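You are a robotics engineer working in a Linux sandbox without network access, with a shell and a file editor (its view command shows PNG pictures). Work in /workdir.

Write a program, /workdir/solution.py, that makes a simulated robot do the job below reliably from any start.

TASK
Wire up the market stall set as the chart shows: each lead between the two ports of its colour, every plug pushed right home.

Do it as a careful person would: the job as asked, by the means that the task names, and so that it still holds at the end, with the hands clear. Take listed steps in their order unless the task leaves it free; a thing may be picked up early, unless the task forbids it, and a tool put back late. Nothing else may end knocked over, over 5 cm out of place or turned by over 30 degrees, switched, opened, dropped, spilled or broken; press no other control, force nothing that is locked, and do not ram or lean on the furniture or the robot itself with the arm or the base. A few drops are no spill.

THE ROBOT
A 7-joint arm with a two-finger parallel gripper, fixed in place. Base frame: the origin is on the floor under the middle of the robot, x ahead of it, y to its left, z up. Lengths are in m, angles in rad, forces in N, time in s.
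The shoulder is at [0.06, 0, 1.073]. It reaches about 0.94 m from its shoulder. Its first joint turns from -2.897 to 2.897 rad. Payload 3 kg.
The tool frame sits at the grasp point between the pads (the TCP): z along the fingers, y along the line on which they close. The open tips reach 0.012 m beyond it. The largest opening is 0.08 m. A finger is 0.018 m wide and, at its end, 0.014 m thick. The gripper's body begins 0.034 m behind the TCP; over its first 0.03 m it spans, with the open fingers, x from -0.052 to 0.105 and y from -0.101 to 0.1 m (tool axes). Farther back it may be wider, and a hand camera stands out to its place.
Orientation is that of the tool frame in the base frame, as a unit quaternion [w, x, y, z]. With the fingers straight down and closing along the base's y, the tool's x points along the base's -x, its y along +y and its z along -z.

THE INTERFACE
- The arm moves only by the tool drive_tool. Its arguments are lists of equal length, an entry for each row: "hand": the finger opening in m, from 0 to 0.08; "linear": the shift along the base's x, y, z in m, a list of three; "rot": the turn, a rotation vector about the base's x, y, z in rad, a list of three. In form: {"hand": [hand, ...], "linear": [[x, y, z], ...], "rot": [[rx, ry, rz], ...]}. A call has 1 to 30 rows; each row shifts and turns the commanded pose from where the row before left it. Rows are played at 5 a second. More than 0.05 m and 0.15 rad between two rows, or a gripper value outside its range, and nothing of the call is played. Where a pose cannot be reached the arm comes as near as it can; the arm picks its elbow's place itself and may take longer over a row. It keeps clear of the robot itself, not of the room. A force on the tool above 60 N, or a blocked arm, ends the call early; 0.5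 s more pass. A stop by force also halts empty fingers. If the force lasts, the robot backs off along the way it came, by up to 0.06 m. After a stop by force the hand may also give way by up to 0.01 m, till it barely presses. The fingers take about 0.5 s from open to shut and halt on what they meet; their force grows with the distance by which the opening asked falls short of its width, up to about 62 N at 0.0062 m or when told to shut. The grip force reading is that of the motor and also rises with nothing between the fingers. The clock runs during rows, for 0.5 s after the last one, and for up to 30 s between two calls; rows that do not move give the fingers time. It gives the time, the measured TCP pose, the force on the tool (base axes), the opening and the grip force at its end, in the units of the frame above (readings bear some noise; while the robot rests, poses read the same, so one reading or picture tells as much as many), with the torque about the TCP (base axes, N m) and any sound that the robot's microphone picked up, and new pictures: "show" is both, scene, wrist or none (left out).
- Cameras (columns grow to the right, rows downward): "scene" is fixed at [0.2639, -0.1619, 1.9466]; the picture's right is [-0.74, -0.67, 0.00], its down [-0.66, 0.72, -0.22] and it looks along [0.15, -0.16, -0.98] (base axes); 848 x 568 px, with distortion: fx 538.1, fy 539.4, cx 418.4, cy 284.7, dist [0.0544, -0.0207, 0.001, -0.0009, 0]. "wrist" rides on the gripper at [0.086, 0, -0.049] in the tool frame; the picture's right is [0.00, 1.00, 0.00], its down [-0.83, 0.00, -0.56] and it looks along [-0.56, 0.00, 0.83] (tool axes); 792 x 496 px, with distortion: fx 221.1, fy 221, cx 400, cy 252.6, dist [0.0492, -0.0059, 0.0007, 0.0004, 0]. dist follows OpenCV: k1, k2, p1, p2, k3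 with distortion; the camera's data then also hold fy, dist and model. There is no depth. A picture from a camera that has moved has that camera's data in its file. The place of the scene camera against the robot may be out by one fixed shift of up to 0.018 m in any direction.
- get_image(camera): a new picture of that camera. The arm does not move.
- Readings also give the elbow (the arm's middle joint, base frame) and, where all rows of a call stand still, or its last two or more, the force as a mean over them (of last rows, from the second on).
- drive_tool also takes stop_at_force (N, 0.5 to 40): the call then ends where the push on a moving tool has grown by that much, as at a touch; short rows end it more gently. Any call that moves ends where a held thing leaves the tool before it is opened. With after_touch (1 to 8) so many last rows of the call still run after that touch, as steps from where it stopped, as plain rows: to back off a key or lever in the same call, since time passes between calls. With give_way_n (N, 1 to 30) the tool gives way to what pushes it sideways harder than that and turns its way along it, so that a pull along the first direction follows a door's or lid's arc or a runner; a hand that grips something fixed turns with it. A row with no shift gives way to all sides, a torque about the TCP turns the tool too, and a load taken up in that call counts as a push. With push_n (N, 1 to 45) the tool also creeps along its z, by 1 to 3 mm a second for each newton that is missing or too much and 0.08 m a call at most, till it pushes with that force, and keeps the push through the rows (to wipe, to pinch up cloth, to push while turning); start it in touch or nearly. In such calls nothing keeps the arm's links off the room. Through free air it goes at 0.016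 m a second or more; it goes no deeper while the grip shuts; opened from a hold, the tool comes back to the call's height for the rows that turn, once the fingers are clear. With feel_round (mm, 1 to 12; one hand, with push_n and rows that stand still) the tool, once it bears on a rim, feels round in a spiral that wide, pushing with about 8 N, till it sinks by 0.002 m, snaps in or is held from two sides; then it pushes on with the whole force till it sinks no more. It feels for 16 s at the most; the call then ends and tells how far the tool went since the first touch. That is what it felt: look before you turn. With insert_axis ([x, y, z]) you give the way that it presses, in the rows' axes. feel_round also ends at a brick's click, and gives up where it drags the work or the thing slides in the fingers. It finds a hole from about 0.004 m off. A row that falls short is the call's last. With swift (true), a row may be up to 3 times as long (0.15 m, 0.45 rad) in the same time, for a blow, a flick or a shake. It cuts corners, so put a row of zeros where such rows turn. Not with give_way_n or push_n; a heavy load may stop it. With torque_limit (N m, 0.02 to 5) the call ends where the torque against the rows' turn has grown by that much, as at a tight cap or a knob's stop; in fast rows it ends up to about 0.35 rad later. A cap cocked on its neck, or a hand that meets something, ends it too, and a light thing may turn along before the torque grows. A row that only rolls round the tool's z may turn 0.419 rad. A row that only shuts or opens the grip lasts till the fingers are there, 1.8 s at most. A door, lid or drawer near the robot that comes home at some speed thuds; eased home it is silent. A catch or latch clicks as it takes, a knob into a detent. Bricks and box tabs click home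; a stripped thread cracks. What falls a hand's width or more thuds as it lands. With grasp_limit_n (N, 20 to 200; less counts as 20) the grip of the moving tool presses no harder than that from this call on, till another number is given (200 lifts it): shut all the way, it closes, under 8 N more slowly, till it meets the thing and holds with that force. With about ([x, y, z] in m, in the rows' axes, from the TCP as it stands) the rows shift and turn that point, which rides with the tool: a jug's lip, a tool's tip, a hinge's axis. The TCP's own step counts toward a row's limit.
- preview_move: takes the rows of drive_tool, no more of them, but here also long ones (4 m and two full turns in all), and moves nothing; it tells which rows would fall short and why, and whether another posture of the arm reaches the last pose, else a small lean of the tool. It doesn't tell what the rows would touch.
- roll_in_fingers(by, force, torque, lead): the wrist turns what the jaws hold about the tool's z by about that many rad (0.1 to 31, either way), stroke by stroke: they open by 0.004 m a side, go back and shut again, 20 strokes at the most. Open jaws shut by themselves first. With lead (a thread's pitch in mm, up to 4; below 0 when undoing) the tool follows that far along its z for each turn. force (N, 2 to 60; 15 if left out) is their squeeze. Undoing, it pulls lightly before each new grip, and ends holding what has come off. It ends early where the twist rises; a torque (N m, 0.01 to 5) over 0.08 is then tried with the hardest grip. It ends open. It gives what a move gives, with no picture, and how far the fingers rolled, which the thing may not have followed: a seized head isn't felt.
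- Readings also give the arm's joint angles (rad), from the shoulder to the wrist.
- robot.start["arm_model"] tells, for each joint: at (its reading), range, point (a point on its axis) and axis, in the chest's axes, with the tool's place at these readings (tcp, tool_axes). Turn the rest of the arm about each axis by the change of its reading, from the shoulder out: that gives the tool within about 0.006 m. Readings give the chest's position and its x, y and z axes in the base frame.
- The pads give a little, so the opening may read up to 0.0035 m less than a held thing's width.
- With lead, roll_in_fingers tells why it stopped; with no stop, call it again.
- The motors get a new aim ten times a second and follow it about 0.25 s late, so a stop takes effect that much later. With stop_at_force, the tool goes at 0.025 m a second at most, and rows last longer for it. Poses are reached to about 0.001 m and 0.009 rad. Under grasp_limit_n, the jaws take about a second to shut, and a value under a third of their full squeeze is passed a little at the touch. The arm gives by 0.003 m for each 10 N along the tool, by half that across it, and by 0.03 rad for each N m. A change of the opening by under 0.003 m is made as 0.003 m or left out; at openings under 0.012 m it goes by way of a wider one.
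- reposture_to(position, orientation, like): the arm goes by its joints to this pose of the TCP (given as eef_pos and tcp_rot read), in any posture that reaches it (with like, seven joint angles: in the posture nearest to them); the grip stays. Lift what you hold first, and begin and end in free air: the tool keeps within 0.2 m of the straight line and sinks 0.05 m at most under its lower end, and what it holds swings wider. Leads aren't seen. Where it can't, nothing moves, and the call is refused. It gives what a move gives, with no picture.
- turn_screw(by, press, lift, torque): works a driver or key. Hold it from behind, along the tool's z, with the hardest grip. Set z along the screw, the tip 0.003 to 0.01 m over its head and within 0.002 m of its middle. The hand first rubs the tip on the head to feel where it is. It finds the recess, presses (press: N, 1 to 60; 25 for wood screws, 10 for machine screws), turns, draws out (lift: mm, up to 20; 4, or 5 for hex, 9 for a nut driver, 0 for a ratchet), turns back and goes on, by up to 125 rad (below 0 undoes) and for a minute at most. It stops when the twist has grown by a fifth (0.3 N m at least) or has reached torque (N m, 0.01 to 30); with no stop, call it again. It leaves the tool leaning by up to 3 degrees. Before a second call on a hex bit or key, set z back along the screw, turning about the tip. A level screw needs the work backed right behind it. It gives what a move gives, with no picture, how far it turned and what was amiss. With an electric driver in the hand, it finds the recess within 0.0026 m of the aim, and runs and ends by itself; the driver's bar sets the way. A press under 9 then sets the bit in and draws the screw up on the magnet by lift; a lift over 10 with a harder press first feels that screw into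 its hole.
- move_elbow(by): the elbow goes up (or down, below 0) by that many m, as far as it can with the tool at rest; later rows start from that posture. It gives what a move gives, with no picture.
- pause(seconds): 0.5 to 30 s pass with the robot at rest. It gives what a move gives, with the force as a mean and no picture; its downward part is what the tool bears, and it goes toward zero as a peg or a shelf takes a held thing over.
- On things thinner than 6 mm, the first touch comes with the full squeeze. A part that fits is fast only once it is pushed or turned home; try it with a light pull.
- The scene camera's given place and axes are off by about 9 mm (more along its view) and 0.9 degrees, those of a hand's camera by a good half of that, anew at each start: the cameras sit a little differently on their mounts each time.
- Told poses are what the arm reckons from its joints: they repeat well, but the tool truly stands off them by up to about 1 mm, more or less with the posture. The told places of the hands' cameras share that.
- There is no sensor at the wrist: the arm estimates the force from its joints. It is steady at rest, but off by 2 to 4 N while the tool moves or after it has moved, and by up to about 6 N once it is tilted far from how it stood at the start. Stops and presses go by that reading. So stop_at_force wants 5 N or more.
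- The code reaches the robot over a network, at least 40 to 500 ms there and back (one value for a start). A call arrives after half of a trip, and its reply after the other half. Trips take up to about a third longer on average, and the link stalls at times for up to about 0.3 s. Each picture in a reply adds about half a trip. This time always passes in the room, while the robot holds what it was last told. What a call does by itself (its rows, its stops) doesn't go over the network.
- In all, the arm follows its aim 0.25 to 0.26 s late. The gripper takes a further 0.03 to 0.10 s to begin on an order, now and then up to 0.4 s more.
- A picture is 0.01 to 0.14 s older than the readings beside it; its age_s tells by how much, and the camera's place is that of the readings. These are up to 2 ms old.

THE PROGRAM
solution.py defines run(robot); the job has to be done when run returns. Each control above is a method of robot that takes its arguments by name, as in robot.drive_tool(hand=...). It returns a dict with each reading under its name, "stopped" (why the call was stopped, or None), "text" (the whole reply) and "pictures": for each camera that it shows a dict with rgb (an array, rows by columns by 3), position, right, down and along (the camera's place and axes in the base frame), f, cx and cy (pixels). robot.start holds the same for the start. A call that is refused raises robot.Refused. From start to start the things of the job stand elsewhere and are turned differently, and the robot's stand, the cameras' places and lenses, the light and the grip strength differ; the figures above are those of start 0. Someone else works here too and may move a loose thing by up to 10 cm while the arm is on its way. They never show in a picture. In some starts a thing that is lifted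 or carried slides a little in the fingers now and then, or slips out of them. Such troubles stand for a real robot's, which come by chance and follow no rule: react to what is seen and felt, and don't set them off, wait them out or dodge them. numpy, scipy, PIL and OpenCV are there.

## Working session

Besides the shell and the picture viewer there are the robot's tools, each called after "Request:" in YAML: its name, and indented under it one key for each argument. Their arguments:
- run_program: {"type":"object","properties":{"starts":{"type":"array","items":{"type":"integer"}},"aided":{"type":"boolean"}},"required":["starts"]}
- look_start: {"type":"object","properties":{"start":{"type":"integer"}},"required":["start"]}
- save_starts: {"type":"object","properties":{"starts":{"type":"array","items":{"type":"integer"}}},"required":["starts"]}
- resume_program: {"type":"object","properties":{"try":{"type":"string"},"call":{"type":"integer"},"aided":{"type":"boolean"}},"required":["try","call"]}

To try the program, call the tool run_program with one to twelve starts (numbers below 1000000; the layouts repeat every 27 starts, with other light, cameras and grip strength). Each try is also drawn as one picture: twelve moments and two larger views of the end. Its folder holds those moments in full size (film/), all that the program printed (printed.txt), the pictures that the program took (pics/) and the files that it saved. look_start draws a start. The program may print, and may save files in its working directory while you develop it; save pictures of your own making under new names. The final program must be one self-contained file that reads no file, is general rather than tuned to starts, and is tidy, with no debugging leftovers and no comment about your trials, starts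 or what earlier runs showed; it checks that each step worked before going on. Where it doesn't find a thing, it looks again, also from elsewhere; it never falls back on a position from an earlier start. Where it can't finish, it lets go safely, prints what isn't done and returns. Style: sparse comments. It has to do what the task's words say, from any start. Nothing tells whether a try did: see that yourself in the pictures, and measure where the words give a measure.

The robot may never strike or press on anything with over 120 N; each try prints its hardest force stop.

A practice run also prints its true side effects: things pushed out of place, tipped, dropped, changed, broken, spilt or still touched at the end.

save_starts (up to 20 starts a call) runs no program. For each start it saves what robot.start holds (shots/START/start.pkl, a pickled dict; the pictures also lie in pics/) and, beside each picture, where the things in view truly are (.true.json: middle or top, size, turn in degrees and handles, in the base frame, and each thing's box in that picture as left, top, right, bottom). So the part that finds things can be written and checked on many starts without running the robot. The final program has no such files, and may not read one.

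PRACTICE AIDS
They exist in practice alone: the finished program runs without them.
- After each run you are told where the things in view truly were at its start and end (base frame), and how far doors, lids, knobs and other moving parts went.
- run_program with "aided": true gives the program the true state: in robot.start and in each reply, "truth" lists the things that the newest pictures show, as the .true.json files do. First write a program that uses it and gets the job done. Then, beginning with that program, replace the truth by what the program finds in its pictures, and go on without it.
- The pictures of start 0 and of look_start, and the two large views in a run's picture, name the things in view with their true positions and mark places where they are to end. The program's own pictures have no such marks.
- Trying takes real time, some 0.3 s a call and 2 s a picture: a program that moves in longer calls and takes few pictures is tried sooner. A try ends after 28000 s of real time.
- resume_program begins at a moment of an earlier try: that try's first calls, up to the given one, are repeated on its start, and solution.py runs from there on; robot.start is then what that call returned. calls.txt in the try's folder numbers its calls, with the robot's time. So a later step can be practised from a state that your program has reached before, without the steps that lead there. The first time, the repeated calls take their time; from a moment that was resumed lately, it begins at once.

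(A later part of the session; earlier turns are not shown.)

```bash
cd /workdir && cat src/70_* src/75_* src/80_* src/90_*
```

```text
# ---------------------------------------------------------------- pushing in

class Socket:
    """Works a held plug into a port. Depths are those of the plug's tip behind the port's face."""

    def __init__(self, arm, mouth, held_tip, hold):
        self.arm, self.mouth, self.held_tip, self.hold = arm, mouth, held_tip, hold
        self.nose, self.width = KINDS[mouth.colour].nose, arm.width
        self.trim, self.rest_force = np.zeros(3), np.clip(arm.force, -3, 3)
        arm.sounds.clear()
        self.deepest = 0.003
        for depth in np.arange(0.003, self.nose + 0.012, 0.0005):
            place, axes = self.pose(min(depth, self.nose))
            if arm.stall.clearance(place + HAND @ axes.T) < 0.0005 or arm.reach_left(*self.pose(depth)) < 0.0005:
                break
            self.deepest = depth

    def pose(self, depth, yaw=0.0, pitch=0.0):
        axes = tool_axes(self.mouth.yaw + yaw, self.hold.tilt - pitch, self.hold.roll)
        return self.mouth.at(*(self.trim + [depth, 0, 0])) - axes @ self.held_tip, axes

    @property
    def tip(self):
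        return self.mouth.local(self.arm.place + self.arm.axes @ self.held_tip)

    @property
    def load(self):
        """The hand's force on the port: inward, left and up."""
        return (self.rest_force - self.arm.force) @ self.mouth.axes

    @property
    def snapped(self):
        return self.arm.heard("snap")

    def move(self, depth, yaw=0.0, pitch=0.0, step=0.003):
        done = self.arm.go(*self.pose(depth, yaw, pitch), step=step, swing=0.025)
        dbg("      d=%.1f" % (depth * 1e3), np.round(self.tip * 1e3, 1), *np.round(self.load, 1), self.arm.reply.get("heard") or "")  #DBG
        return done and abs(self.arm.width - self.width) < 0.0015

    def line_up(self):
        for depth in np.arange(-0.016, -0.14, -0.015):
            way = [self.pose(depth), self.pose(-0.016), self.pose(-0.008)]
            if self.arm.is_clear(way, 0.001):
                return self.arm.follow(way, step=0.01, swing=0.1)
        return False

    def advance(self, most):
        """Pushes on in small steps; the farther in the tip is, the harder it may push."""
        depth = max(self.tip[0], 0.0)
        while not self.snapped and depth < self.deepest and self.load[0] < np.clip(8 + 5000 * self.tip[0], 8, most):
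            inside = self.tip[0] > 0.003
            if inside:
                self.trim[1:] -= 0.00012 * (self.load[1:] - np.clip(self.load[1:], -3.5, 3.5))
            depth = min(depth + (0.0026 if inside else 0.0017), self.deepest)
            if not self.move(depth):
                break
        return depth

    def enter(self):
        """Eases the tip past the rim and on; where it meets the rim, it tries a little to each side."""
        if not self.line_up():
            return False
        self.trim += 0.8 * np.clip([-0.008, 0, 0] - self.tip, -0.002, 0.002)
        for left, up in 0.002 * np.array([(0, 0), (0, 1), (0, -1), (1, 0), (-1, 0)]):
            centred = self.trim.copy()
            self.trim += [0, left, up]
            if not self.move(-0.003):
                break
            self.trim += 0.7 * np.clip([-0.003, left, up] - self.tip, -0.001, 0.001)
            self.rest_force = np.clip(self.arm.force, -6, 6)
            self.advance(FIRM_PUSH)
            if self.snapped or self.tip[0] > 0.003:
                return True
            self.move(-0.005)
            self.trim = centred
        self.leave()
        return False

    def leave(self):
        self.move(-0.025, step=0.005)

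    def push_home(self, most):
        """Pushes till the plug snaps in, rocking it a little if it binds."""
        depth = self.mouth.local(self.arm.aim + self.arm.aim_axes @ self.held_tip)[0] - self.trim[0]
        for yaw, pitch in ((0, 0.045), (0, -0.045), (0.035, 0), (-0.035, 0), (0, 0)):
            if self.snapped or self.load[0] < 8:
                break
            depth = min(depth + max(most - self.load[0], 0) * 0.0002, self.deepest)
            self.move(depth, yaw, pitch)
        if self.snapped and self.load[0] < 10:
            self.move(min(depth + 0.0013, self.deepest))
        return self.snapped

    def holds(self):
        """Whether the socket keeps the plug from following the hand to either side."""
        depth, places = self.tip[0] - 0.001, []
        for side in (0.0015, -0.003, 0.0015):
            self.trim[1] += side
            self.move(depth)
            places.append(self.tip[1])
        return places[0] - places[1] < 0.0018


# ---------------------------------------------------------------- plugging

# direct: the plug can go into its port from this grip
Grip = namedtuple("Grip", "place axes width direct")


def cable_between(left, right):
    """Roughly how a lead lies between its left and its right plug."""
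    share = np.linspace(0, 1, 50)[:, None]
    weights = np.hstack([(1 - share) ** 3, 3 * share * (1 - share) ** 2, 3 * share ** 2 * (1 - share), share ** 3])
    for pull in np.arange(0.05, 0.3, 0.01):
        points = weights @ [left.at(0), left.at(-pull) + 0.02 * left.axes[:, 1],
                            right.at(-pull) - 0.02 * right.axes[:, 1], right.at(0)]
        if np.linalg.norm(np.diff(points, axis=0), axis=1).sum() > LEAD_LENGTH:
            break
    return points


class Nook:
    """A lying plug and what is round it, as a steep and a close view show them."""

    def __init__(self, scout, plug, views):
        self.arm, self.stall, self.views = scout.arm, scout.stall, views
        self.others = [other for other in scout.lying if other is not plug]
        seen = fit_plug(plug, views, LYING)
        dbg("  plug", np.round(self.stall.local(seen.place) * 1e3 - [0, 0, plug.kind.height * 500], 1), np.round(np.degrees(wrap(seen.angles - [self.stall.yaw, 0, 0])), 1), round(seen.match, 2))  #DBG
        # Shade under a plug makes it seem to dip a little.
        pitch = 0.0 if -0.035 < seen.angles[1] < 0.1 else seen.angles[1]
        height = self.stall.level + (plug.kind.height + BODY * abs(pitch)) / 2
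        self.plug = Plug(plug.colour, np.r_[seen.place[:2], height], [seen.yaw, pitch, 0])
        self.trace = trace_cable(views[0], self.plug, self.stall.level)
        self.own = [seen.corners(0.0012), seen.tail(0.0025)]
        self.own += [point + CORNERS * [0.008, CABLE + 0.003, CABLE + 0.002] @ frame(yaw).T for point, yaw in self.trace]

    def clutter(self, points):
        return occupied(points, self.views, self.own)

    def grips(self, hold):
        """The grips that can plug it in, then those that can only move it."""
        def grip(point, yaw, tilt, lift, width):
            yaw += np.pi * (abs(wrap(yaw - bearing(point - self.arm.shoulder))) > 1.9)
            return Grip(np.r_[point[:2], self.stall.level + lift + finger_drop(tilt)], tool_axes(yaw, tilt), width, False)

        plug, width, over_cable = self.plug, self.plug.kind.width, CABLE + 0.001
        if abs(wrap(plug.yaw - self.stall.yaw)) < 1.7:
            yield Grip(*hold_pose(plug, hold._replace(roll=0.0)), width, True)
            if hold.along > 0 and plug.kind.height > 2.5 * CABLE:
                yield Grip(*hold_pose(plug, Hold(hold.tilt, hold.along + 0.001, over_cable)), width, True)
        for tilt in (0.1, 0.5):
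            for lift, along in itertools.product((0.002, over_cable), (0.012, 0.022, 0.003)):
                yield grip(plug.at(along), plug.yaw, tilt, lift, width)
            for point, yaw in self.trace[2::3]:
                yield grip(point, yaw, tilt - 0.05, 0.0004, CABLE)

    def room_for(self, place, axes, width):
        hand = place + np.r_[HAND, finger_points(width + SPARE_OPENING)] @ axes.T
        return min(self.stall.clearance(np.concatenate([hand + rise * UP for rise in (0, 0.02, 0.04)])),
                   self.arm.reach_left(place, axes))

    def in_jaws(self, place, axes, width):
        """How much of the leads lies under or between the open fingers, or under the hand."""
        half = (width + SPARE_OPENING) / 2 + 0.013
        jaws = place + lattice(np.linspace(-0.009, 0.009, 7), np.arange(-half, half, 0.002),
                               np.linspace(-0.004, 0.012, 7)) @ axes.T
        clears_cable = jaws[:, 2].min() > self.stall.level + CABLE
        jaws = jaws[jaws[:, 2] > self.stall.level + 0.0015] + clears_cable * CABLE / 2 * UP
        hand = place + np.r_[HAND, finger_points(width + SPARE_OPENING)] @ axes.T
        return self.clutter(jaws).sum() + 100 * sum(other.gap(hand) < 0.002 for other in self.others)

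    def choose_grip(self, hold, skip):
        """The first grip with room for the hand and nothing else in the jaws, or the least hampered."""
        rated = [(max(self.in_jaws(*grip[:3]), 4), order, grip) for order, grip in enumerate(self.grips(hold))
                 if self.room_for(*grip[:3]) > 0.003]
        dbg("  grips", *["%s%d" % ("D" if g.direct else "c" if g.width == CABLE else "b", c) for c, _, g in rated[:1 if rated and rated[0][0] == 4 else 16]], "trace", len(self.trace))  #DBG
        return sorted(rated)[skip % len(rated)][2] if rated else None

    def way_out(self, grip):
        """How far to draw the plug back so that nothing lies over it ahead of the fingers."""
        plug = self.plug
        held = (grip.place - plug.place) @ plug.axes[:, 0]
        tip = BODY / 2 + plug.kind.nose
        above = lattice(np.arange(held, tip + 0.003, 0.002), np.arange(-0.014, 0.015, 0.004), np.arange(0.003, 0.04, 0.002))
        found = above[self.clutter(plug.place + above @ plug.axes.T)]
        return min(tip - np.percentile(found[:, 0], 10) + 0.012, 0.09) if len(found) > 3 else 0.0

    def laid_at(self, grip, spot):
        """The tool's pose with the plug laid down on a spot, turned to face the devices."""
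        azimuth = bearing(spot - self.arm.shoulder)
        twist = wrap(bearing(np.cross(grip.axes[:, 1], UP)) - azimuth)
        turned = frame(np.clip(twist + wrap(self.stall.yaw - self.plug.yaw), -1.9, 1.9) - twist)
        return np.r_[(spot + turned @ (grip.place - self.plug.place))[:2], grip.place[2] + 0.0005], turned @ grip.axes

    def free_spot(self, grip, port):
        """A bare place near by and near the port, where the plug can be taken up again."""
        stall, plug = self.stall, self.plug
        drawn = grip.place - self.way_out(grip) * heading(plug.yaw)
        round_it = lattice(np.arange(-0.04, 0.03, 0.003), np.arange(-0.033, 0.034, 0.003), (0.002, 0.008, 0.016, 0.024))
        fingers = lattice(*[np.arange(-0.015, 0.016, 0.003)] * 2, np.arange(-0.006, 0.025, 0.004))
        sprung = stall.yaw + np.clip(0.7 * wrap(plug.yaw - stall.yaw), -0.9, 0.9)
        spots = []
        for ahead, left in lattice(np.arange(-0.25, -0.06, 0.025), np.arange(-0.1, 0.101, 0.025)):
            spot = stall.at(ahead, stall.local(plug.place)[1] + left, plug.kind.height / 2)
            laid = self.laid_at(grip, spot)
            again = [hold_pose(Plug(plug.colour, spot, [yaw, 0, 0]), TABLE_HOLDS[0]) for yaw in (stall.yaw, sprung)]
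            way = np.linalg.norm(spot - plug.place)
            if way < 0.02 or self.room_for(*laid, grip.width) < 0.008:
                continue
            trouble = (sum(self.room_for(*pose, plug.kind.width) < 0.012 for pose in again)
                       + sum(other.gap(again[0][0] + HAND @ again[0][1].T) < 0.004 for other in self.others)
                       + self.clutter(np.r_[spot[:2], stall.level] + round_it @ stall.axes.T).sum() / 50
                       + self.clutter(drawn + 0.025 * heading(bearing(laid[0] - drawn)) + fingers).sum() / 80
                       + 10 * max(0.42 - np.linalg.norm((spot - self.arm.shoulder)[:2]), 0))
            spots.append((trouble + way + 1.5 * np.linalg.norm((spot - port.at(-0.12))[:2]), len(spots), laid))
        return min(spots)[2] if spots else (drawn + 0.0005 * UP, grip.axes)


class Fitter(Scout):
    def __init__(self, arm, stall):
        super().__init__(arm, stall)
        self.ends, self.misses = {}, 0

    def loose(self, colour):
        return sorted((plug for plug in self.lying if plug.colour == colour), key=lambda p: -self.stall.local(p.place)[1])

    def next_lead(self, colours):
        """The first lead of the order in which the fewest plugs have another lead across them."""
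        def harm(ends, plugs):
            if len(ends) < 2:
                return 0.0
            cable = cable_between(*ends)
            gaps = [np.linalg.norm((cable - plug.at(0.005))[:, :2], axis=1).min() for plug in plugs]
            return np.exp(-np.square(gaps) / 0.035 ** 2).sum()

        def seated(colour):
            return [Plug(colour, p.at(-BODY / 2), [p.yaw, 0, 0]) for p in self.stall.ports if p.colour == colour]

        cost = {(a, b): harm(seated(a), self.loose(b)) + 0.8 * harm(self.loose(b), self.loose(a))
                for a, b in itertools.permutations(colours, 2)}
        return min(itertools.permutations(colours), key=lambda order: sum(map(cost.get, itertools.combinations(order, 2))))[0]

    def find_plugs(self, colour):
        def all_found():
            return len(self.loose(colour)) >= len(self.stall.free(colour))

        self.sweep(lambda: self.loose(colour))
        if known := self.loose(colour):
            self.look_down(np.mean([plug.place for plug in known], 0) - 0.045 * self.stall.axes[:, 1] * (len(known) == 1))
        self.sweep(all_found)
        self.sweep(all_found, (0.45, 0.17, -0.17, -0.42), -0.1)
        return self.loose(colour)

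    def moves(self, plugs, ports):
        """Plugs with their ports, left to left. First comes the one that need not cross its mate and has room."""
        def left(thing):
            return self.stall.local(thing.place)[1]

        if len(plugs) < 2:
            return [(plugs[0], min(ports, key=lambda port: abs(left(port) - left(plugs[0]))))]
        inward = [left(plugs[0]) - left(ports[0]), left(ports[1]) - left(plugs[1])]
        cost = [abs(way) + 10 * max(way - 0.02, 0) - 0.3 * has_room(self.arm, port, 0.003) for way, port in zip(inward, ports)]
        return [(plugs[i], ports[i]) for i in np.argsort(cost)]

    def pick(self, grip, onward):
        """Takes hold, provided that the arm can go on from there to the onward pose."""
        arm = self.arm
        above = (grip.place + 0.02 * UP, grip.axes)
        rest = [grip[:2], (grip.place + 0.05 * UP, grip.axes), onward]
        if not arm.can_follow(self.route(*above) + rest):
            self.unwind(grip.place)
            if not arm.can_follow(self.route(*above) + rest):
                return False
        if arm.follow(self.route(*above), hand=grip.width + SPARE_OPENING + 0.002 * (grip.width == CABLE), step=0.025):
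            free = arm.force[2]
            arm.go(grip.place + (arm.aim - arm.place) * [1, 1, 0.5], step=0.005, stop_at_force=12)
            if arm.place[2] - grip.place[2] < 0.004:
                if arm.force[2] - free > 5:
                    arm.go(arm.place + 0.0005 * UP)
                arm.go(hand=0.0, rest=3)
                if -0.003 < arm.width - grip.width < 0.005:
                    return True
        self.let_go()
        return False

    def let_go(self):
        arm = self.arm
        across, along = arm.aim_axes.T[1:]
        arm.go(hand=min(max(arm.width, CABLE) + 0.009, 0.08), rest=2)
        arm.carried = arm.carried[:0]
        arm.go(arm.aim + 0.03 * (UP - across * across[2]) - 0.02 * along, step=0.02)

    def lay_down(self, place, axes):
        if self.arm.width > 0.002 and self.arm.follow(self.route(place + 0.02 * UP, axes), step=0.02):
            self.arm.go(place, step=0.005, stop_at_force=8)
        self.let_go()

    def mouth_of(self, port, patches):
        """The port as one view shows it, which shares the errors of the arm's present posture."""
        shifts, weights = [], []
        mates = self.stall.on(*(SCREWED_DOWN if port.device in SCREWED_DOWN else [port.device]))
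        for patch, mate in itertools.product(patches, mates):
            eye, rays = mate.local(patch["view"].place), patch["view"].rays(patch["quad"]) @ mate.axes
            shift = (eye - rays * eye[0] / rays[:, :1]).mean(0)
            most = 0.003 if port.device in SCREWED_DOWN else 0.0015
            if np.linalg.norm(shift) < most and abs(mate.local(patch["pose"][:3])[0]) < 4 * most:
                shifts.append(shift)
                weights.append(1 / (0.04 ** 2 + eye[1] ** 2) ** 2)
        dbg("  sight", [np.round(s[1:] * 1e3, 2).tolist() for s in shifts], [np.round(port.local(p["pose"][:3]) * 1e3, 1).tolist() for p in patches if np.linalg.norm(p["pose"][:3] - port.place) < 0.04])  #DBG
        return port.moved(port.at(*np.average(shifts, 0, weights))) if shifts else None

    def carry_to(self, port, held, hold):
        """Brings the held plug in sight of its port, with its cable hanging off to one side, and finds the mouth."""
        arm, kind = self.arm, KINDS[port.colour]
        axes = tool_axes(port.yaw, hold.tilt)
        loop = np.mean([p.place for p in self.lying + self.stall.ports if p.colour == port.colour and p is not port], 0)
        patches = []
        for left in np.copysign(1, port.local(loop)[1]) * np.array([0.04, -0.04, 0.085, -0.085]):
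            place = port.at(-BODY / 2 - kind.nose - 0.025, left, 0.036) - axes @ held
            while arm.clearance(place, axes) < 0.012 or arm.reach_left(place, axes) < 0.008:
                place = place - 0.01 * port.axes[:, 0]
            if not arm.follow(self.route(place, axes), step=0.02, look=True) or arm.width < kind.width - 0.003:
                return None
            seen = find_patches(arm.view)
            patches += seen
            if mouth := self.mouth_of(port, seen):
                return mouth
            if port.device not in SCREWED_DOWN and self.place_loose(port, patches, 2):
                return port
        return port if port.device in SCREWED_DOWN else None

    def slip_of(self, colour, held, hold):
        """How far the held plug seems to have slid in the fingers, in tool axes; small amounts are not to be trusted."""
        arm = self.arm
        axes = arm.axes @ tool_axes(0.0, hold.tilt).T
        expected = arm.place + arm.axes @ held
        seen = max((fit_plug(Plug(colour, expected + rise * UP, [bearing(axes[:, 0]), 0, 0]), [arm.picture()], HELD)
                    for rise in (0, 0.004, -0.004)), key=lambda fit: fit.match)
        rise = seen.place[2] - expected[2]
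        dbg("  held", np.round((seen.place - expected) @ axes * 1e3, 2), np.round(np.degrees(seen.angles[1:]), 1), round(seen.match, 2))  #DBG
        return rise * UP @ arm.axes * (seen.match > 0.55 and abs(rise) > 0.0016)

    def insert(self, held, port, hold):
        """Carries the held plug to its port and pushes it in; False if it is still in the hand or lost."""
        arm = self.arm
        mouth = self.carry_to(port, held, hold)
        if not mouth:
            return False
        ahead = tool_axes(0.0, hold.tilt)[0]
        tip = held + self.slip_of(port.colour, held, hold) + (BODY / 2 + KINDS[port.colour].nose) * ahead
        socket = Socket(arm, mouth, tip, hold)
        if not socket.enter():
            return False
        port.home = socket.push_home(FIRM_PUSH)
        if not (port.home or socket.holds()):
            socket.leave()
            return False
        arm.go(arm.place)
        self.let_go()
        port.filled = True
        if not port.home:
            self.check(port)
        return True

    def press(self, port, plug, gap, most):
        """Takes a plug that stands out of its port and presses it in."""
        arm = self.arm
        port.filled = False
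        hold = best_hold(arm, port, PRESS_HOLDS)[0]
        place, axes = hold_pose(plug, hold)
        above = place + 0.025 * frame(port.yaw, 0, hold.roll)[:, 2] - 0.004 * port.axes[:, 0]
        if min(arm.clearance(place, axes), arm.clearance(above, axes)) > -0.001:
            if self.travel(above, axes, hand=plug.kind.width + 0.01, look=True):
                arm.go(place + (arm.aim - arm.place), axes, step=0.005, stop_at_force=10)
                arm.go(hand=0.0, rest=3)
            if abs(arm.width - plug.kind.width) < 0.003:
                socket = Socket(arm, port, (plug.at(BODY + plug.kind.nose) - arm.place) @ arm.axes, hold)
                socket.deepest = min(socket.deepest, plug.kind.nose + 0.0003 * most + gap)
                socket.advance(most)
                port.home |= socket.push_home(most)
                arm.go(arm.place)
            self.let_go()
        port.filled = True

    def check(self, port):
        """Looks closely at a port, and presses home a plug that stands out of it."""
        for most in (FIRM_PUSH * (0.6 if port.home else 1), 1.4 * FIRM_PUSH, None):
            plug, gap = self.seated(port, [self.look_at_seat(port, left) for left in (0.06, -0.06)])
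            port.filled = plug is not None
            port.home = gap < SEAT_GAP and (port.home or not most)
            if port.home or not port.filled or not most:
                return
            self.press(port, plug, gap, most)

    def fit_one(self, colour, failures):
        """One go at one plug of a lead: into its port, or else to where it can be taken better."""
        arm, stall = self.arm, self.stall
        plugs = self.find_plugs(colour)
        if not plugs:
            return
        moves = self.moves(plugs, stall.free(colour))
        plug, port = moves[failures // 3 % len(moves)]
        dbg("  port", stall.ports.index(port))  #DBG
        if colour in self.ends and failures < 2 and not has_room(arm, port, 0.003) and self.ends[colour].make_room():
            return
        if np.linalg.norm(plug.place - self.steep_view.place) > 0.24:
            self.steep_view = self.look_from(plug.place + stall.axes @ [-0.015, -0.045, 0.11], stall.yaw, 0.05)
        yaw = stall.yaw + np.clip(wrap(plug.yaw - stall.yaw), -1.4, 1.4)
        close_view = self.look_from(plug.at(0) + (CARRY_HEIGHT - 0.005) * UP, yaw, 0.5, hand=0.04)
        if fit_plug(plug, [close_view], LYING).match < 0.25 and failures % 2 == 0:
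            return
        nook, hold = Nook(self, plug, [self.steep_view, close_view]), best_hold(arm, port, TABLE_HOLDS)[0]
        grip = nook.choose_grip(hold, self.misses)
        if grip is None:
            return
        before_port = hold_pose(Plug(colour, port.at(-0.035), [port.yaw, 0, 0]), hold)
        onward = before_port if grip.direct else nook.free_spot(grip, port)
        if not self.pick(grip, onward):
            self.misses += 1
            return
        self.misses = 0
        held = (nook.plug.place - arm.place) @ arm.axes * [1, 0, 1]
        arm.carried = (np.r_[nook.plug.corners(), [nook.plug.at(BODY + plug.kind.nose)]] - arm.place) @ arm.axes
        if back := nook.way_out(grip):
            dbg("  DRAW%.0f" % (back * 1e3))  #DBG
            arm.go(arm.aim + 0.002 * UP - back * heading(nook.plug.yaw), step=0.008, stop_at_force=12)
        if grip.direct and abs(arm.width + PAD_GIVE - grip.width) < 0.001:
            if self.insert(held, port, hold):
                self.lying.remove(plug)
                return
            dbg("  FAIL")  #DBG
        place, axes = nook.free_spot(grip, port) if grip.direct else onward
        dbg("  SHIFT" + ("c" if grip.width == CABLE else "b"), np.round(stall.local(place)[:2] * 1e3))  #DBG
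        self.lay_down(place, axes)
        plug.place = place + axes @ grip.axes.T @ (plug.place - grip.place)
        if grip.direct and port.device not in SCREWED_DOWN:
            self.look_at_port(port)

    def fit_lead(self, colour):
        failures = self.misses = 0
        while failures < 6 and (free := len(self.stall.free(colour))):
            dbg("==", colour, failures, "t=%.0f" % self.arm.reply["time"])  #DBG
            self.fit_one(colour, failures)
            failures = failures + 1 if len(self.stall.free(colour)) == free else 0

    def inspect(self, ports):
        stall = self.stall
        ports = sorted(ports, key=lambda port: -stall.local(port.place)[1] * stall.local(self.arm.aim)[1])
        views = [self.look_at_seat(port, 0.0) for port in ports[:-1:2] + ports[-1:]]
        for port in ports:
            nearest = sorted(views, key=lambda view: np.linalg.norm(view.place - port.place))[:2]
            if self.seated(port, nearest)[1] > SEAT_GAP or not port.home:
                self.check(port)


# ---------------------------------------------------------------- the job

def find_ends(fitter, patches):
    drawer, printer, *_, modem, battery = fitter.stall.ports
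    for port, neighbour in ((drawer, printer), (battery, modem)):
        if not fitter.place_loose(port, patches, 3):
            if not fitter.place_loose(port, patches, 1) and port is battery:
                fitter.look_at_battery()
            fitter.look_at_port(port)
        if port.place is None:
            raise Stuck(f"the {port.device}'s port was not found")
        fitter.ends[port.colour] = LooseEnd(fitter, port, neighbour)


def wire_up(fitter):
    stall, battery = fitter.stall, fitter.ends["red"]
    for _ in range(3):
        colours = [colour for colour in KINDS if stall.free(colour)]
        if colours:
            fitter.sweep(lambda: False)
        while colours:
            colour = fitter.next_lead(colours)
            colours.remove(colour)
            fitter.fit_lead(colour)
        dbg("== inspect 0")  #DBG
        fitter.inspect(stall.ports)
        if all(port.home for port in stall.ports):
            break
        if len(LOG) > 500: break  #DBG
    if not battery.in_place(battery.port):
        battery.put_back()
        fitter.inspect([battery.neighbour])
    for end in fitter.ends.values():
        if not end.in_place(end.port):
            print(f"Not done: the {end.port.device} is not back in its place.")
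    for port in stall.ports:
        if not port.home:
            print(f"Not done: no plug is home in the {port.device}'s {port.colour} port.")


def run(robot):
    arm = Arm(robot)
    dbg_start(arm)  #DBG
    try:
        stall, patches = survey(arm)
        arm.stall, fitter = stall, Fitter(arm, stall)
        STATE.update(stall=stall, arm=arm)  #DBG
        find_ends(fitter, patches)
        wire_up(fitter)
        fitter.travel(stall.at(-0.2, np.clip(stall.local(arm.aim)[1], -0.25, 0.25), 0.25), tool_axes(stall.yaw, 0.1))
    except (Stuck, robot.Refused) as reason:
        print(f"Not done: the stall is not wired up, as {reason}.")
        arm.go(hand=min(arm.width + 0.01, 0.08), rest=2)
        arm.go(arm.aim + 0.08 * UP - 0.04 * arm.aim_axes[:, 2])
    finally:  #DBG
        dbg_end(arm)  #DBG


LOG = []  #DBG
def dbg(*a):  #DBG
    print(*a, file=open("dbg.txt", "a"))  #DBG
def dbg_move(a, wp, options):  #DBG
    r = a.reply  #DBG
    dbg("   #%d t=%.1f" % (len(LOG) - 1, r["time"]), np.round(a.place, 4), "err", np.round((a.place - wp[-1][0]) * 1e3, 1), "F", a.force, "w", a.width, r["grip_force"], "P" if a.view else "", r["stopped"] or "", {k: v for k, v in r.items() if k not in LOG[0] and k not in ("mean force", "truth") and "joints allow" not in k and "stop" not in k} or "")  #DBG
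def dbg_save():  #DBG
    import pickle  #DBG
    out = []  #DBG
    for r in LOG:  #DBG
        r = dict(r)  #DBG
        r["pictures"] = {c: dict(p, rgb=cv2.imencode(".png", p["rgb"])[1]) for c, p in (r.get("pictures") or {}).items()}  #DBG
        out.append(r)  #DBG
    for i in range(0, len(out), 50):  #DBG
        pickle.dump(out[i:i + 50], open("log%02d.pkl" % (i // 50), "wb"))  #DBG
STATE = {}  #DBG
def dbg_start(arm):  #DBG
    np.set_printoptions(suppress=True, linewidth=200)  #DBG
def dbg_end(arm):  #DBG
    import pickle  #DBG
    if STATE:  #DBG
        st = STATE["stall"]  #DBG
        pickle.dump(dict(error=arm.lens.error, white=arm.lens.white, ports=[(p.colour, p.place, p.yaw) for p in st.ports]), open("survey.pkl", "wb"))  #DBG
        dbg("END", "".join(p.colour[0] if p.home else "?" if p.filled else "-" for p in st.ports), arm.reply["time"], len(LOG))  #DBG
    dbg_save()  #DBG
```

```bash
cd /workdir && cat src/20_* src/25_* src/30_* src/35_*
```

```text
# ---------------------------------------------------------------- ports

PATCH = np.array([0.0, 0.030, 0.026])
SQUARE = np.array([[0, 1, 1], [0, -1, 1], [0, -1, -1], [0, 1, -1]]) / 2.0
PORT_HUES = [(-60, 78), (78, 180), (180, 280)]


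def edge_offsets(image, uv, normal, reach):
    """How far out along the normals an image falls from 1 to 0, and its values either side."""
    steps = np.arange(-reach, reach + 0.01, 0.25)
    profile = sample(image, uv[:, None] + steps[:, None] * normal[:, None])
    inner, outer = profile[:, :3].mean(1), profile[:, -3:].mean(1)
    share = (profile - outer[:, None]) / np.maximum(inner - outer, 0.2)[:, None]
    return np.clip((share - 0.2) / 0.6, 0, 1).sum(1) * 0.25 - reach - 0.125, inner, outer


def sharpen_quad(view, quad):
    middle = quad.mean(0)
    ring = np.r_[quad, (quad + np.roll(quad, 1, 0)) / 2] - middle
    colour, ground = (np.median(sample(view.rgb, middle + out * ring), 0) for out in (0.7, 1.35))
    image = contrast(view.rgb, colour, ground + 40)
    for _ in range(3):
        lines = []
        sides = np.linalg.norm(quad - np.roll(quad, -1, 0), axis=1)
        if sides.min() < 5:
            return None
        for a, b, length in zip(quad, np.roll(quad, -1, 0), sides):
            normal = np.array([b[1] - a[1], a[0] - b[0]]) / length
            depth = normal @ (a - quad.mean(0))
            normal *= np.sign(depth)
            uv = a + np.linspace(0.18, 0.82, max(6, int(length * 0.7)))[:, None] * (b - a)
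            reach = np.clip(np.round(abs(depth) * 1.6) / 4, 2, 4)
            n = view.to_plane(uv + edge_offsets(image, uv, normal[None], reach)[0][:, None] * normal)
            across = np.linalg.svd(n - n.mean(0), full_matrices=False)[2][1]
            if np.std(n @ across) * view.focal[0] > 0.35:
                return None
            lines.append([*across, -across @ n.mean(0)])
        corners = np.cross(np.roll(lines, 1, 0), lines)
        if np.abs(corners[:, 2]).min() < 0.2:
            return None
        quad = view.to_pixels(corners[:, :2] / corners[:, 2:])
    return quad


def patch_corners(pose):
    return pose[:3] + (PATCH * SQUARE) @ frame(pose[3]).T


def measure_patch(view, quad):
    rays = view.rays(quad)
    rays /= np.linalg.norm(rays, axis=1, keepdims=True)
    yaw = bearing(rays.mean(0))
    local = rays @ frame(yaw)
    by_side = np.argsort(local[:, 1] / local[:, 0])
    right, left = (sorted(pair, key=lambda i: local[i, 2]) for pair in (by_side[:2], by_side[2:]))
    quad = quad[[left[1], right[1], right[0], left[0]]]
    guess = view.place + rays.mean(0) * PATCH[1] * 1.2 / np.linalg.norm(rays[0] - rays[2])
    fit = least_squares(lambda x: (view.project(patch_corners(x)) - quad).ravel(), [*guess, yaw],
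                        x_scale=[0.01, 0.01, 0.01, 0.3], max_nfev=30)
    size = np.sqrt(cv2.contourArea(np.float32(quad)))
    if np.abs(fit.fun).max() > 0.5 + 0.02 * size:
        return None
    up, side = np.mgrid[-0.009:0.00901:0.0005, -0.011:0.01101:0.0005]
    uv = view.project(fit.x[:3] + np.stack([0 * up, side, up], -1) @ frame(fit.x[3]).T)
    hsv = sample(view.hsv, uv)
    rim = (np.abs(up) > 0.0075) | (np.abs(side) > 0.0095)
    chroma = hsv[..., 1] * hsv[..., 2]
    dark = np.clip(1 - chroma / np.median(chroma[rim]), 0, 1)
    if dark[np.hypot(up, side) < 0.0015].mean() < 0.25:
        return None
    return {"hue": np.median(hsv[..., 0][rim]), "hole": dark[~rim].sum() * 0.25, "quad": quad, "size": size,
            "pose": fit.x, "view": view}


def find_patches(view):
    """Upright coloured patches with a dark hole in the middle."""
    found = []
    for hues in PORT_HUES:
        for contour in cv2.findContours(view.mask(hues, 0.38, 6), cv2.RETR_EXTERNAL, cv2.CHAIN_APPROX_SIMPLE)[0]:
            hull = cv2.convexHull(contour)
            area = cv2.contourArea(hull)
            if not 70 < area < 12000 or cv2.contourArea(contour) < 0.75 * area or len(hull) < 4:
                continue
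            quad = cv2.approxPolyN(hull.astype(np.float32), 4).reshape(-1, 2).astype(float)
            quad = sharpen_quad(view, quad) if len(quad) == 4 and view.shows(quad, 5).all() else None
            found.append(None if quad is None else measure_patch(view, quad))
    return [patch for patch in found if patch]


def group_patches(patches, level):
    """Sightings of one port together; what is far above the table is no port."""
    groups = []
    for patch in sorted(patches, key=lambda p: np.linalg.norm(p["pose"][:3] - p["view"].place)):
        place = patch["pose"][:3]
        if abs(place[2] - level - PORT_HEIGHT) > 0.05 or np.linalg.norm(place - patch["view"].place) > 0.48:
            continue
        gaps = [np.linalg.norm(group[0]["pose"][:3] - place) for group in groups]
        if min(gaps, default=1) < 0.028:
            groups[int(np.argmin(gaps))].append(patch)
        elif min(gaps, default=1) > 0.042:
            groups.append([patch])
    return groups


# the middles of the pads in the tool frame when the hand is wide open
PADS = np.array([[0.0003, 0.045, 0.0017], [0.0003, -0.045, 0.0017]])


def find_pads(views, near):
    """The pixels of the open fingers' black pads, which are all that stays dark from view to view."""
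    grey = np.max([cv2.cvtColor(view.rgb, cv2.COLOR_RGB2GRAY) for view in views], 0)
    around = lattice(range(-45, 46), range(-45, 46))
    dark, pale = np.percentile(sample(grey, near[:, None] + around), [8, 55])
    _, _, stats, middles = cv2.connectedComponentsWithStats(
        cv2.morphologyEx(np.uint8(grey < 0.62 * dark + 0.38 * pale), cv2.MORPH_OPEN, disc(2)))
    middles = middles[(stats[:, 4] > 1000) & (stats[:, 4] < 5000)]
    gaps = np.linalg.norm(middles[None] - near[:, None], axis=2)
    return middles[gaps.argmin(1)] if gaps.min(1, initial=99).max() < 60 else None


def adjust(groups, lens, mount=None):
    """Port poses from all their sightings. Given the camera's shift for each turn on its mount, that is found too."""
    patches = [patch for group in groups for patch in group]
    owner = np.repeat(np.arange(len(groups)), [len(group) for group in groups])
    places = np.array([p["view"].told_place for p in patches])
    axes = np.array([p["view"].told_axes for p in patches])
    quads = np.array([p["quad"] for p in patches])
    outward = np.sign(quads - quads.mean(1, keepdims=True))

    def misfit(x):
        error = x[:6] if mount else lens.error
        ports = x[6:].reshape(-1, 5)
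        corners = np.array([patch_corners(port) for port in ports])[owner]
        c = (np.einsum("nkj,nji->nki", corners - places[:, None], axes) - error[:3]) @ turn(error[3:])
        off = patches[0]["view"].to_pixels(c[..., :2] / c[..., 2:]) + outward * ports[owner, 4, None, None] - quads
        shift = off.mean(1, keepdims=True)
        astray = np.tile(x[:3] - mount(x[3:6]), 25) * 200 if mount else []
        adjust.off = off  #DBG
        return np.r_[shift.ravel(), 0.7 * (off - shift).ravel(), 10 * x[:6], 0.3 * ports[:, 4], astray]

    guess = np.r_[lens.error, np.ravel([[*group[0]["pose"], 0] for group in groups])]
    x = least_squares(misfit, guess, loss="soft_l1", f_scale=0.3, x_scale="jac", max_nfev=40).x
    if mount:
        lens.error = np.r_[mount(x[3:6]), x[3:6]]
        adjust.free = x[:3] - lens.error[:3]  #DBG
    return x[6:].reshape(-1, 5)[:, :4]


def calibrate(arm, views, groups):
    """Finds how the camera sits on its mount: its turn by the ports, its shift by the fingers."""
    view = views[-1]
    pads = arm.place + PADS @ arm.axes.T
    seen = find_pads(views, view.project(pads))
    if seen is None or not groups:
        return False
    pads = (pads - view.told_place) @ view.told_axes
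    seen = np.column_stack([view.to_plane(seen), [1, 1]])

    def mount(twist):
        rays = seen @ turn(twist).T
        rays /= rays[:, 2:]
        return pads.mean(0) - rays.mean(0) * np.ptp(pads[:, 0]) / np.ptp(rays[:, 0])

    adjust(groups, arm.lens, mount)
    return True


def unlikeness(group, colour):
    """Print and light shift a port's hue a good deal, so the size of its hole counts as well."""
    near = group[:3]
    hue, hole = np.median([p["hue"] for p in near]), np.median([p["hole"] for p in near])
    return ((hue - KINDS[colour].hue) / 14) ** 2 + ((hole - KINDS[colour].hole) / 16) ** 2


def row_frame(points):
    """Middle and heading of a row of points; the heading points across it, away from the robot."""
    middle = points.mean(0)
    across = np.linalg.svd((points - middle)[:, :2], full_matrices=False)[2][1]
    return middle, bearing(across * np.sign(across @ middle[:2]))


# ---------------------------------------------------------------- leads

def lead_pixels(view):
    """Coloured pixels with bare table round them."""
    s, v = view.hsv[..., 1], view.hsv[..., 2]
    bare = cv2.blur(((s < 0.2) & (v > 0.3)).astype(np.float32), (25, 25)) > 0.55
    return {colour: view.mask(kind.hues, fringe=0) & bare for colour, kind in KINDS.items()}


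def locate_leads(first, second):
    """The level on which two views of the leads agree, and the leads' points on it."""
    seen, again = lead_pixels(first), lead_pixels(second)
    best = (None, np.zeros((0, 3)))
    for z in np.arange(first.place[2] - 0.65, first.place[2] - 0.15, 0.004):
        points = []
        for colour in KINDS:
            p = first.on_level(np.argwhere(seen[colour])[::2, ::-1], z)
            agree = sample(again[colour].astype(np.float32), second.project(p)) > 0.5
            points.append(p[agree & (np.linalg.norm(p[:, :2], axis=1) < 1.0)])
        points = np.concatenate(points)
        if len(points) > len(best[1]):
            best = (z, points)
    return best[0], np.unique(np.round(best[1] / 0.01), axis=0) * 0.01


CORNERS = lattice(*[(-0.5, 0.5)] * 3)
# doubt in a plug's place (along its own axes) and in its angles
FLAT = (0.01, 0.01, 0.0005, 0.3, 0.02, 0.02)
LYING = (0.01, 0.01, 0.002, 0.3, 0.06, 0.06)
HELD = (0.0005, 0.002, 0.003, 0.002, 0.01, 0.06)
SEATED = (0.005, 0.002, 0.001, 0.02, 0.02, 0.02)
PRINTED = (0.005, 0.002, 0.0005, 0.01, 0.001, 0.001)


class Plug:
    """A plug's body, or another box of its colour: its middle, and its yaw, pitch and roll."""

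    def __init__(self, colour, place, angles, size=None):
        self.colour, self.kind = colour, KINDS[colour]
        self.place, self.angles = np.array(place, float), np.array(angles, float)
        self.yaw, self.axes = self.angles[0], frame(*angles)
        self.size = np.array([BODY, self.kind.width, self.kind.height]) if size is None else size
        self.match = 0.0

    def at(self, along):
        """The point of the axis that lies so far ahead of the body's rear end."""
        return self.place + np.multiply.outer(np.subtract(along, BODY / 2), self.axes[:, 0])

    def corners(self, grown=0.0):
        return self.place + (CORNERS * (self.size + 2 * grown)) @ self.axes.T

    def gap(self, points):
        return box_gap((points - self.place) @ self.axes, (-self.size / 2, self.size / 2 + [self.kind.nose, 0, 0]))

    def is_at(self, other):
        return self.gap(other.place[None]) < 0.004

    def tail(self, grown=0.0):
        return self.at(-0.008) + (CORNERS * (np.array([0.016, 0.005, 0.004]) + 2 * grown)) @ self.axes.T


def fill_hull(image, points, value):
    cv2.fillConvexPoly(image, cv2.convexHull(np.int32(np.round(points * 16))), value, shift=4)


def outline(view, plug, covers):
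    """Points of the silhouette that no cover hides, as weights on the corners, and the outward normals there."""
    uv = view.project(plug.corners())
    hull = cv2.convexHull(np.float32(uv), returnPoints=False).ravel()
    weights, normals = [], []
    for a, b in zip(hull, np.roll(hull, -1)):
        length = np.linalg.norm(uv[b] - uv[a])
        normal = np.array([uv[b, 1] - uv[a, 1], uv[a, 0] - uv[b, 0]]) / max(length, 1e-6)
        for share in np.linspace(0.12, 0.88, min(int(0.75 * length), 40)):
            weights.append((1 - share) * np.eye(8)[a] + share * np.eye(8)[b])
            normals.append(normal * np.sign(normal @ (uv[a] - uv.mean(0))))
    weights, normals = np.reshape(weights, (-1, 8)), np.reshape(normals, (-1, 2))
    clear = view.shows(weights @ uv, 4)
    for cover in covers:
        hull = cv2.convexHull(np.float32(view.project(cover)))
        clear &= np.array([cv2.pointPolygonTest(hull, tuple(p), False) < 0 for p in weights @ uv + 1.5 * normals], bool)
    return weights[clear], normals[clear]


def fit_plug(plug, views, slack, covers=()):
    """Fits the body's silhouette to the views."""
    def posed(x):
        return Plug(plug.colour, plug.place + plug.axes @ x[:3], plug.angles + x[3:6], plug.size)

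    def misfit(x):
        corners = posed(x).corners(x[6] - BEVEL)
        return np.concatenate([((view.project(w @ corners) - uv) * n).sum(1) for view, w, n, uv in edges])

    x, scale = np.zeros(7), np.r_[slack, 0.0002]
    tints = [view.tint(plug.colour, view.project(plug.corners())) for view in views]
    for reach in (4, 3, 2.5, 2.5):
        edges, count, now = [], 0, posed(x)
        for view, tint in zip(views, tints):
            weights, normals = outline(view, now, [now.tail(0.0012), *covers])
            uv = view.project(weights @ now.corners(x[6] - BEVEL))
            offset, inner, outer = edge_offsets(tint, uv, normals, reach)
            good = (inner > 0.25) & (np.abs(outer) < 0.35 * inner)
            edges.append((view, weights[good], normals[good], (uv + offset[:, None] * normals)[good]))
            count += len(uv)
        x = least_squares(lambda x: np.r_[misfit(x), np.tile(x / scale, 9) / 3], x, x_scale=scale,
                          loss="soft_l1", f_scale=0.4, max_nfev=6).x
    fitted = posed(x)
    fitted.match = (np.abs(misfit(x)) < 0.8).sum() / max(count, 20)
    fitted.grown = x[6]  #DBG
    return fitted


def fit_seated(port, views):
    """The port's patch and the plug in it, each fitted where the other does not adjoin it."""
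    angles = [port.yaw, 0, 0]
    patch = Plug(port.colour, port.place, angles, PATCH + 2 * BEVEL)
    plug = max((fit_plug(Plug(port.colour, port.at(ahead - BODY / 2), angles), views, SEATED, [patch.corners(0.001)])
                for ahead in (0, -0.005, -0.01, 0.005)), key=lambda fit: fit.match)
    covers = [plug.corners(0.001), plug.tail(0.001)]
    patch = max((fit_plug(Plug(port.colour, place, angles, patch.size), views, PRINTED, covers)
                 for place in (port.place, plug.at(BODY))), key=lambda fit: fit.match)
    return patch, plug


def spot_plugs(view, ground):
    """The plugs that lie on a grid of table points 1 mm apart."""
    uv = view.project(ground + 0.006 * UP)
    masks = {colour: sample(mask, uv) for colour, mask in view.leads.items()}
    bare = 1 - sum(masks.values())
    across = np.column_stack([ground[0, 1] - ground[0, 0], ground[1, 0] - ground[0, 0]]) * 1e6
    plugs = []
    for colour, mask in masks.items():
        bulk = cv2.GaussianBlur(mask, (0, 0), 5) * (cv2.blur(mask, (61, 61)) < 0.5)
        for _ in range(5):
            _, peak, _, cell = cv2.minMaxLoc(bulk)
            if peak < 0.45:
                break
            cv2.circle(bulk, cell, 22, 0, -1)
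            own, empty = (cv2.getRectSubPix(image, (91, 91), cell) for image in (mask, bare))
            place = ground[cell[::-1]] + KINDS[colour].height / 2 * UP
            guesses = []
            for yaw in np.arange(24) * np.pi / 12:
                plug = Plug(colour, place, [yaw, 0, 0])
                shape = np.zeros((71, 71), np.float32)
                for part in (plug.corners(), plug.tail()):
                    rays = part - view.place
                    flat = view.place + rays * (ground[0, 0, 2] + 0.006 - view.place[2]) / rays[:, 2:]
                    fill_hull(shape, (flat - place) @ across + 35, 1)
                score = (cv2.matchTemplate(own - empty, shape, cv2.TM_CCORR)
                         - cv2.matchTemplate(own, cv2.dilate(shape, disc(5)) - shape, cv2.TM_CCORR)) / shape.sum()
                _, best, _, shift = cv2.minMaxLoc(score)
                guesses.append((best, yaw, shift))
            score, yaw, shift = max(guesses)
            if score < 0.4:
                continue
            plug = Plug(colour, place + across @ np.subtract(shift, 10) * 1e-6, [yaw, 0, 0])
            plug = fit_plug(plug, [view], FLAT)
            beyond = np.arange(0.002, 0.03, 0.002)
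            wide = cv2.dilate(view.leads[colour], disc(2))
            behind, ahead = (sample(wide, view.project(plug.at(along))).sum() for along in (-beyond, BODY + beyond))
            if ahead > behind + 3:
                plug = fit_plug(Plug(colour, plug.place, [plug.yaw + np.pi, 0, 0]), [view], FLAT)
            plug.score = score  #DBG
            if plug.match > 0.45:
                plugs.append(plug)
    plugs.sort(key=lambda plug: -plug.match)
    return [p for i, p in enumerate(plugs) if not any(q.is_at(p) for q in plugs[:i])]


def trace_cable(view, plug, level):
    """Points 6 mm apart along the cable behind a plug, each with the heading towards the plug."""
    own = cv2.GaussianBlur(view.leads[plug.colour], (0, 0), 1.5)
    image = own + 0.25 * (sum(view.leads.values()) - view.leads[plug.colour])
    point, yaw, trace = plug.at(-0.01), plug.yaw, []
    for _ in range(20):
        bends = np.linspace(-0.4, 0.4, 17)
        sag = 0.15 * (level + CABLE / 2 - point[2])
        steps = np.array([sag * UP - 0.006 * heading(yaw + bend) for bend in bends])
        scores = sample(image, view.project(point + np.multiply.outer([0.7, 1.0, 1.5, 2.0], steps))).mean(0)
        best = np.argmax(scores - 0.2 * np.abs(bends))
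        if scores[best] < 0.2:
            break
        point, yaw = point + steps[best], yaw + bends[best]
        trace.append((point, yaw))
    return trace


def occupied(points, views, own=()):
    """Which points hold a piece of a lead, as far as the views agree; own are boxes to leave out."""
    maybe, seen = np.ones(len(points), bool), np.zeros(len(points), bool)
    for view in views:
        image = sum(view.leads.values())
        for corners in own:
            if ((corners - view.place) @ view.axes[:, 2]).min() > 0.01:
                fill_hull(image, view.project(corners), -1)
        uv = view.project(points)
        value = sample(image, np.round(uv))
        maybe &= (value != 0) | ~view.shows(uv)
        seen |= value > 0
    return maybe & seen
```

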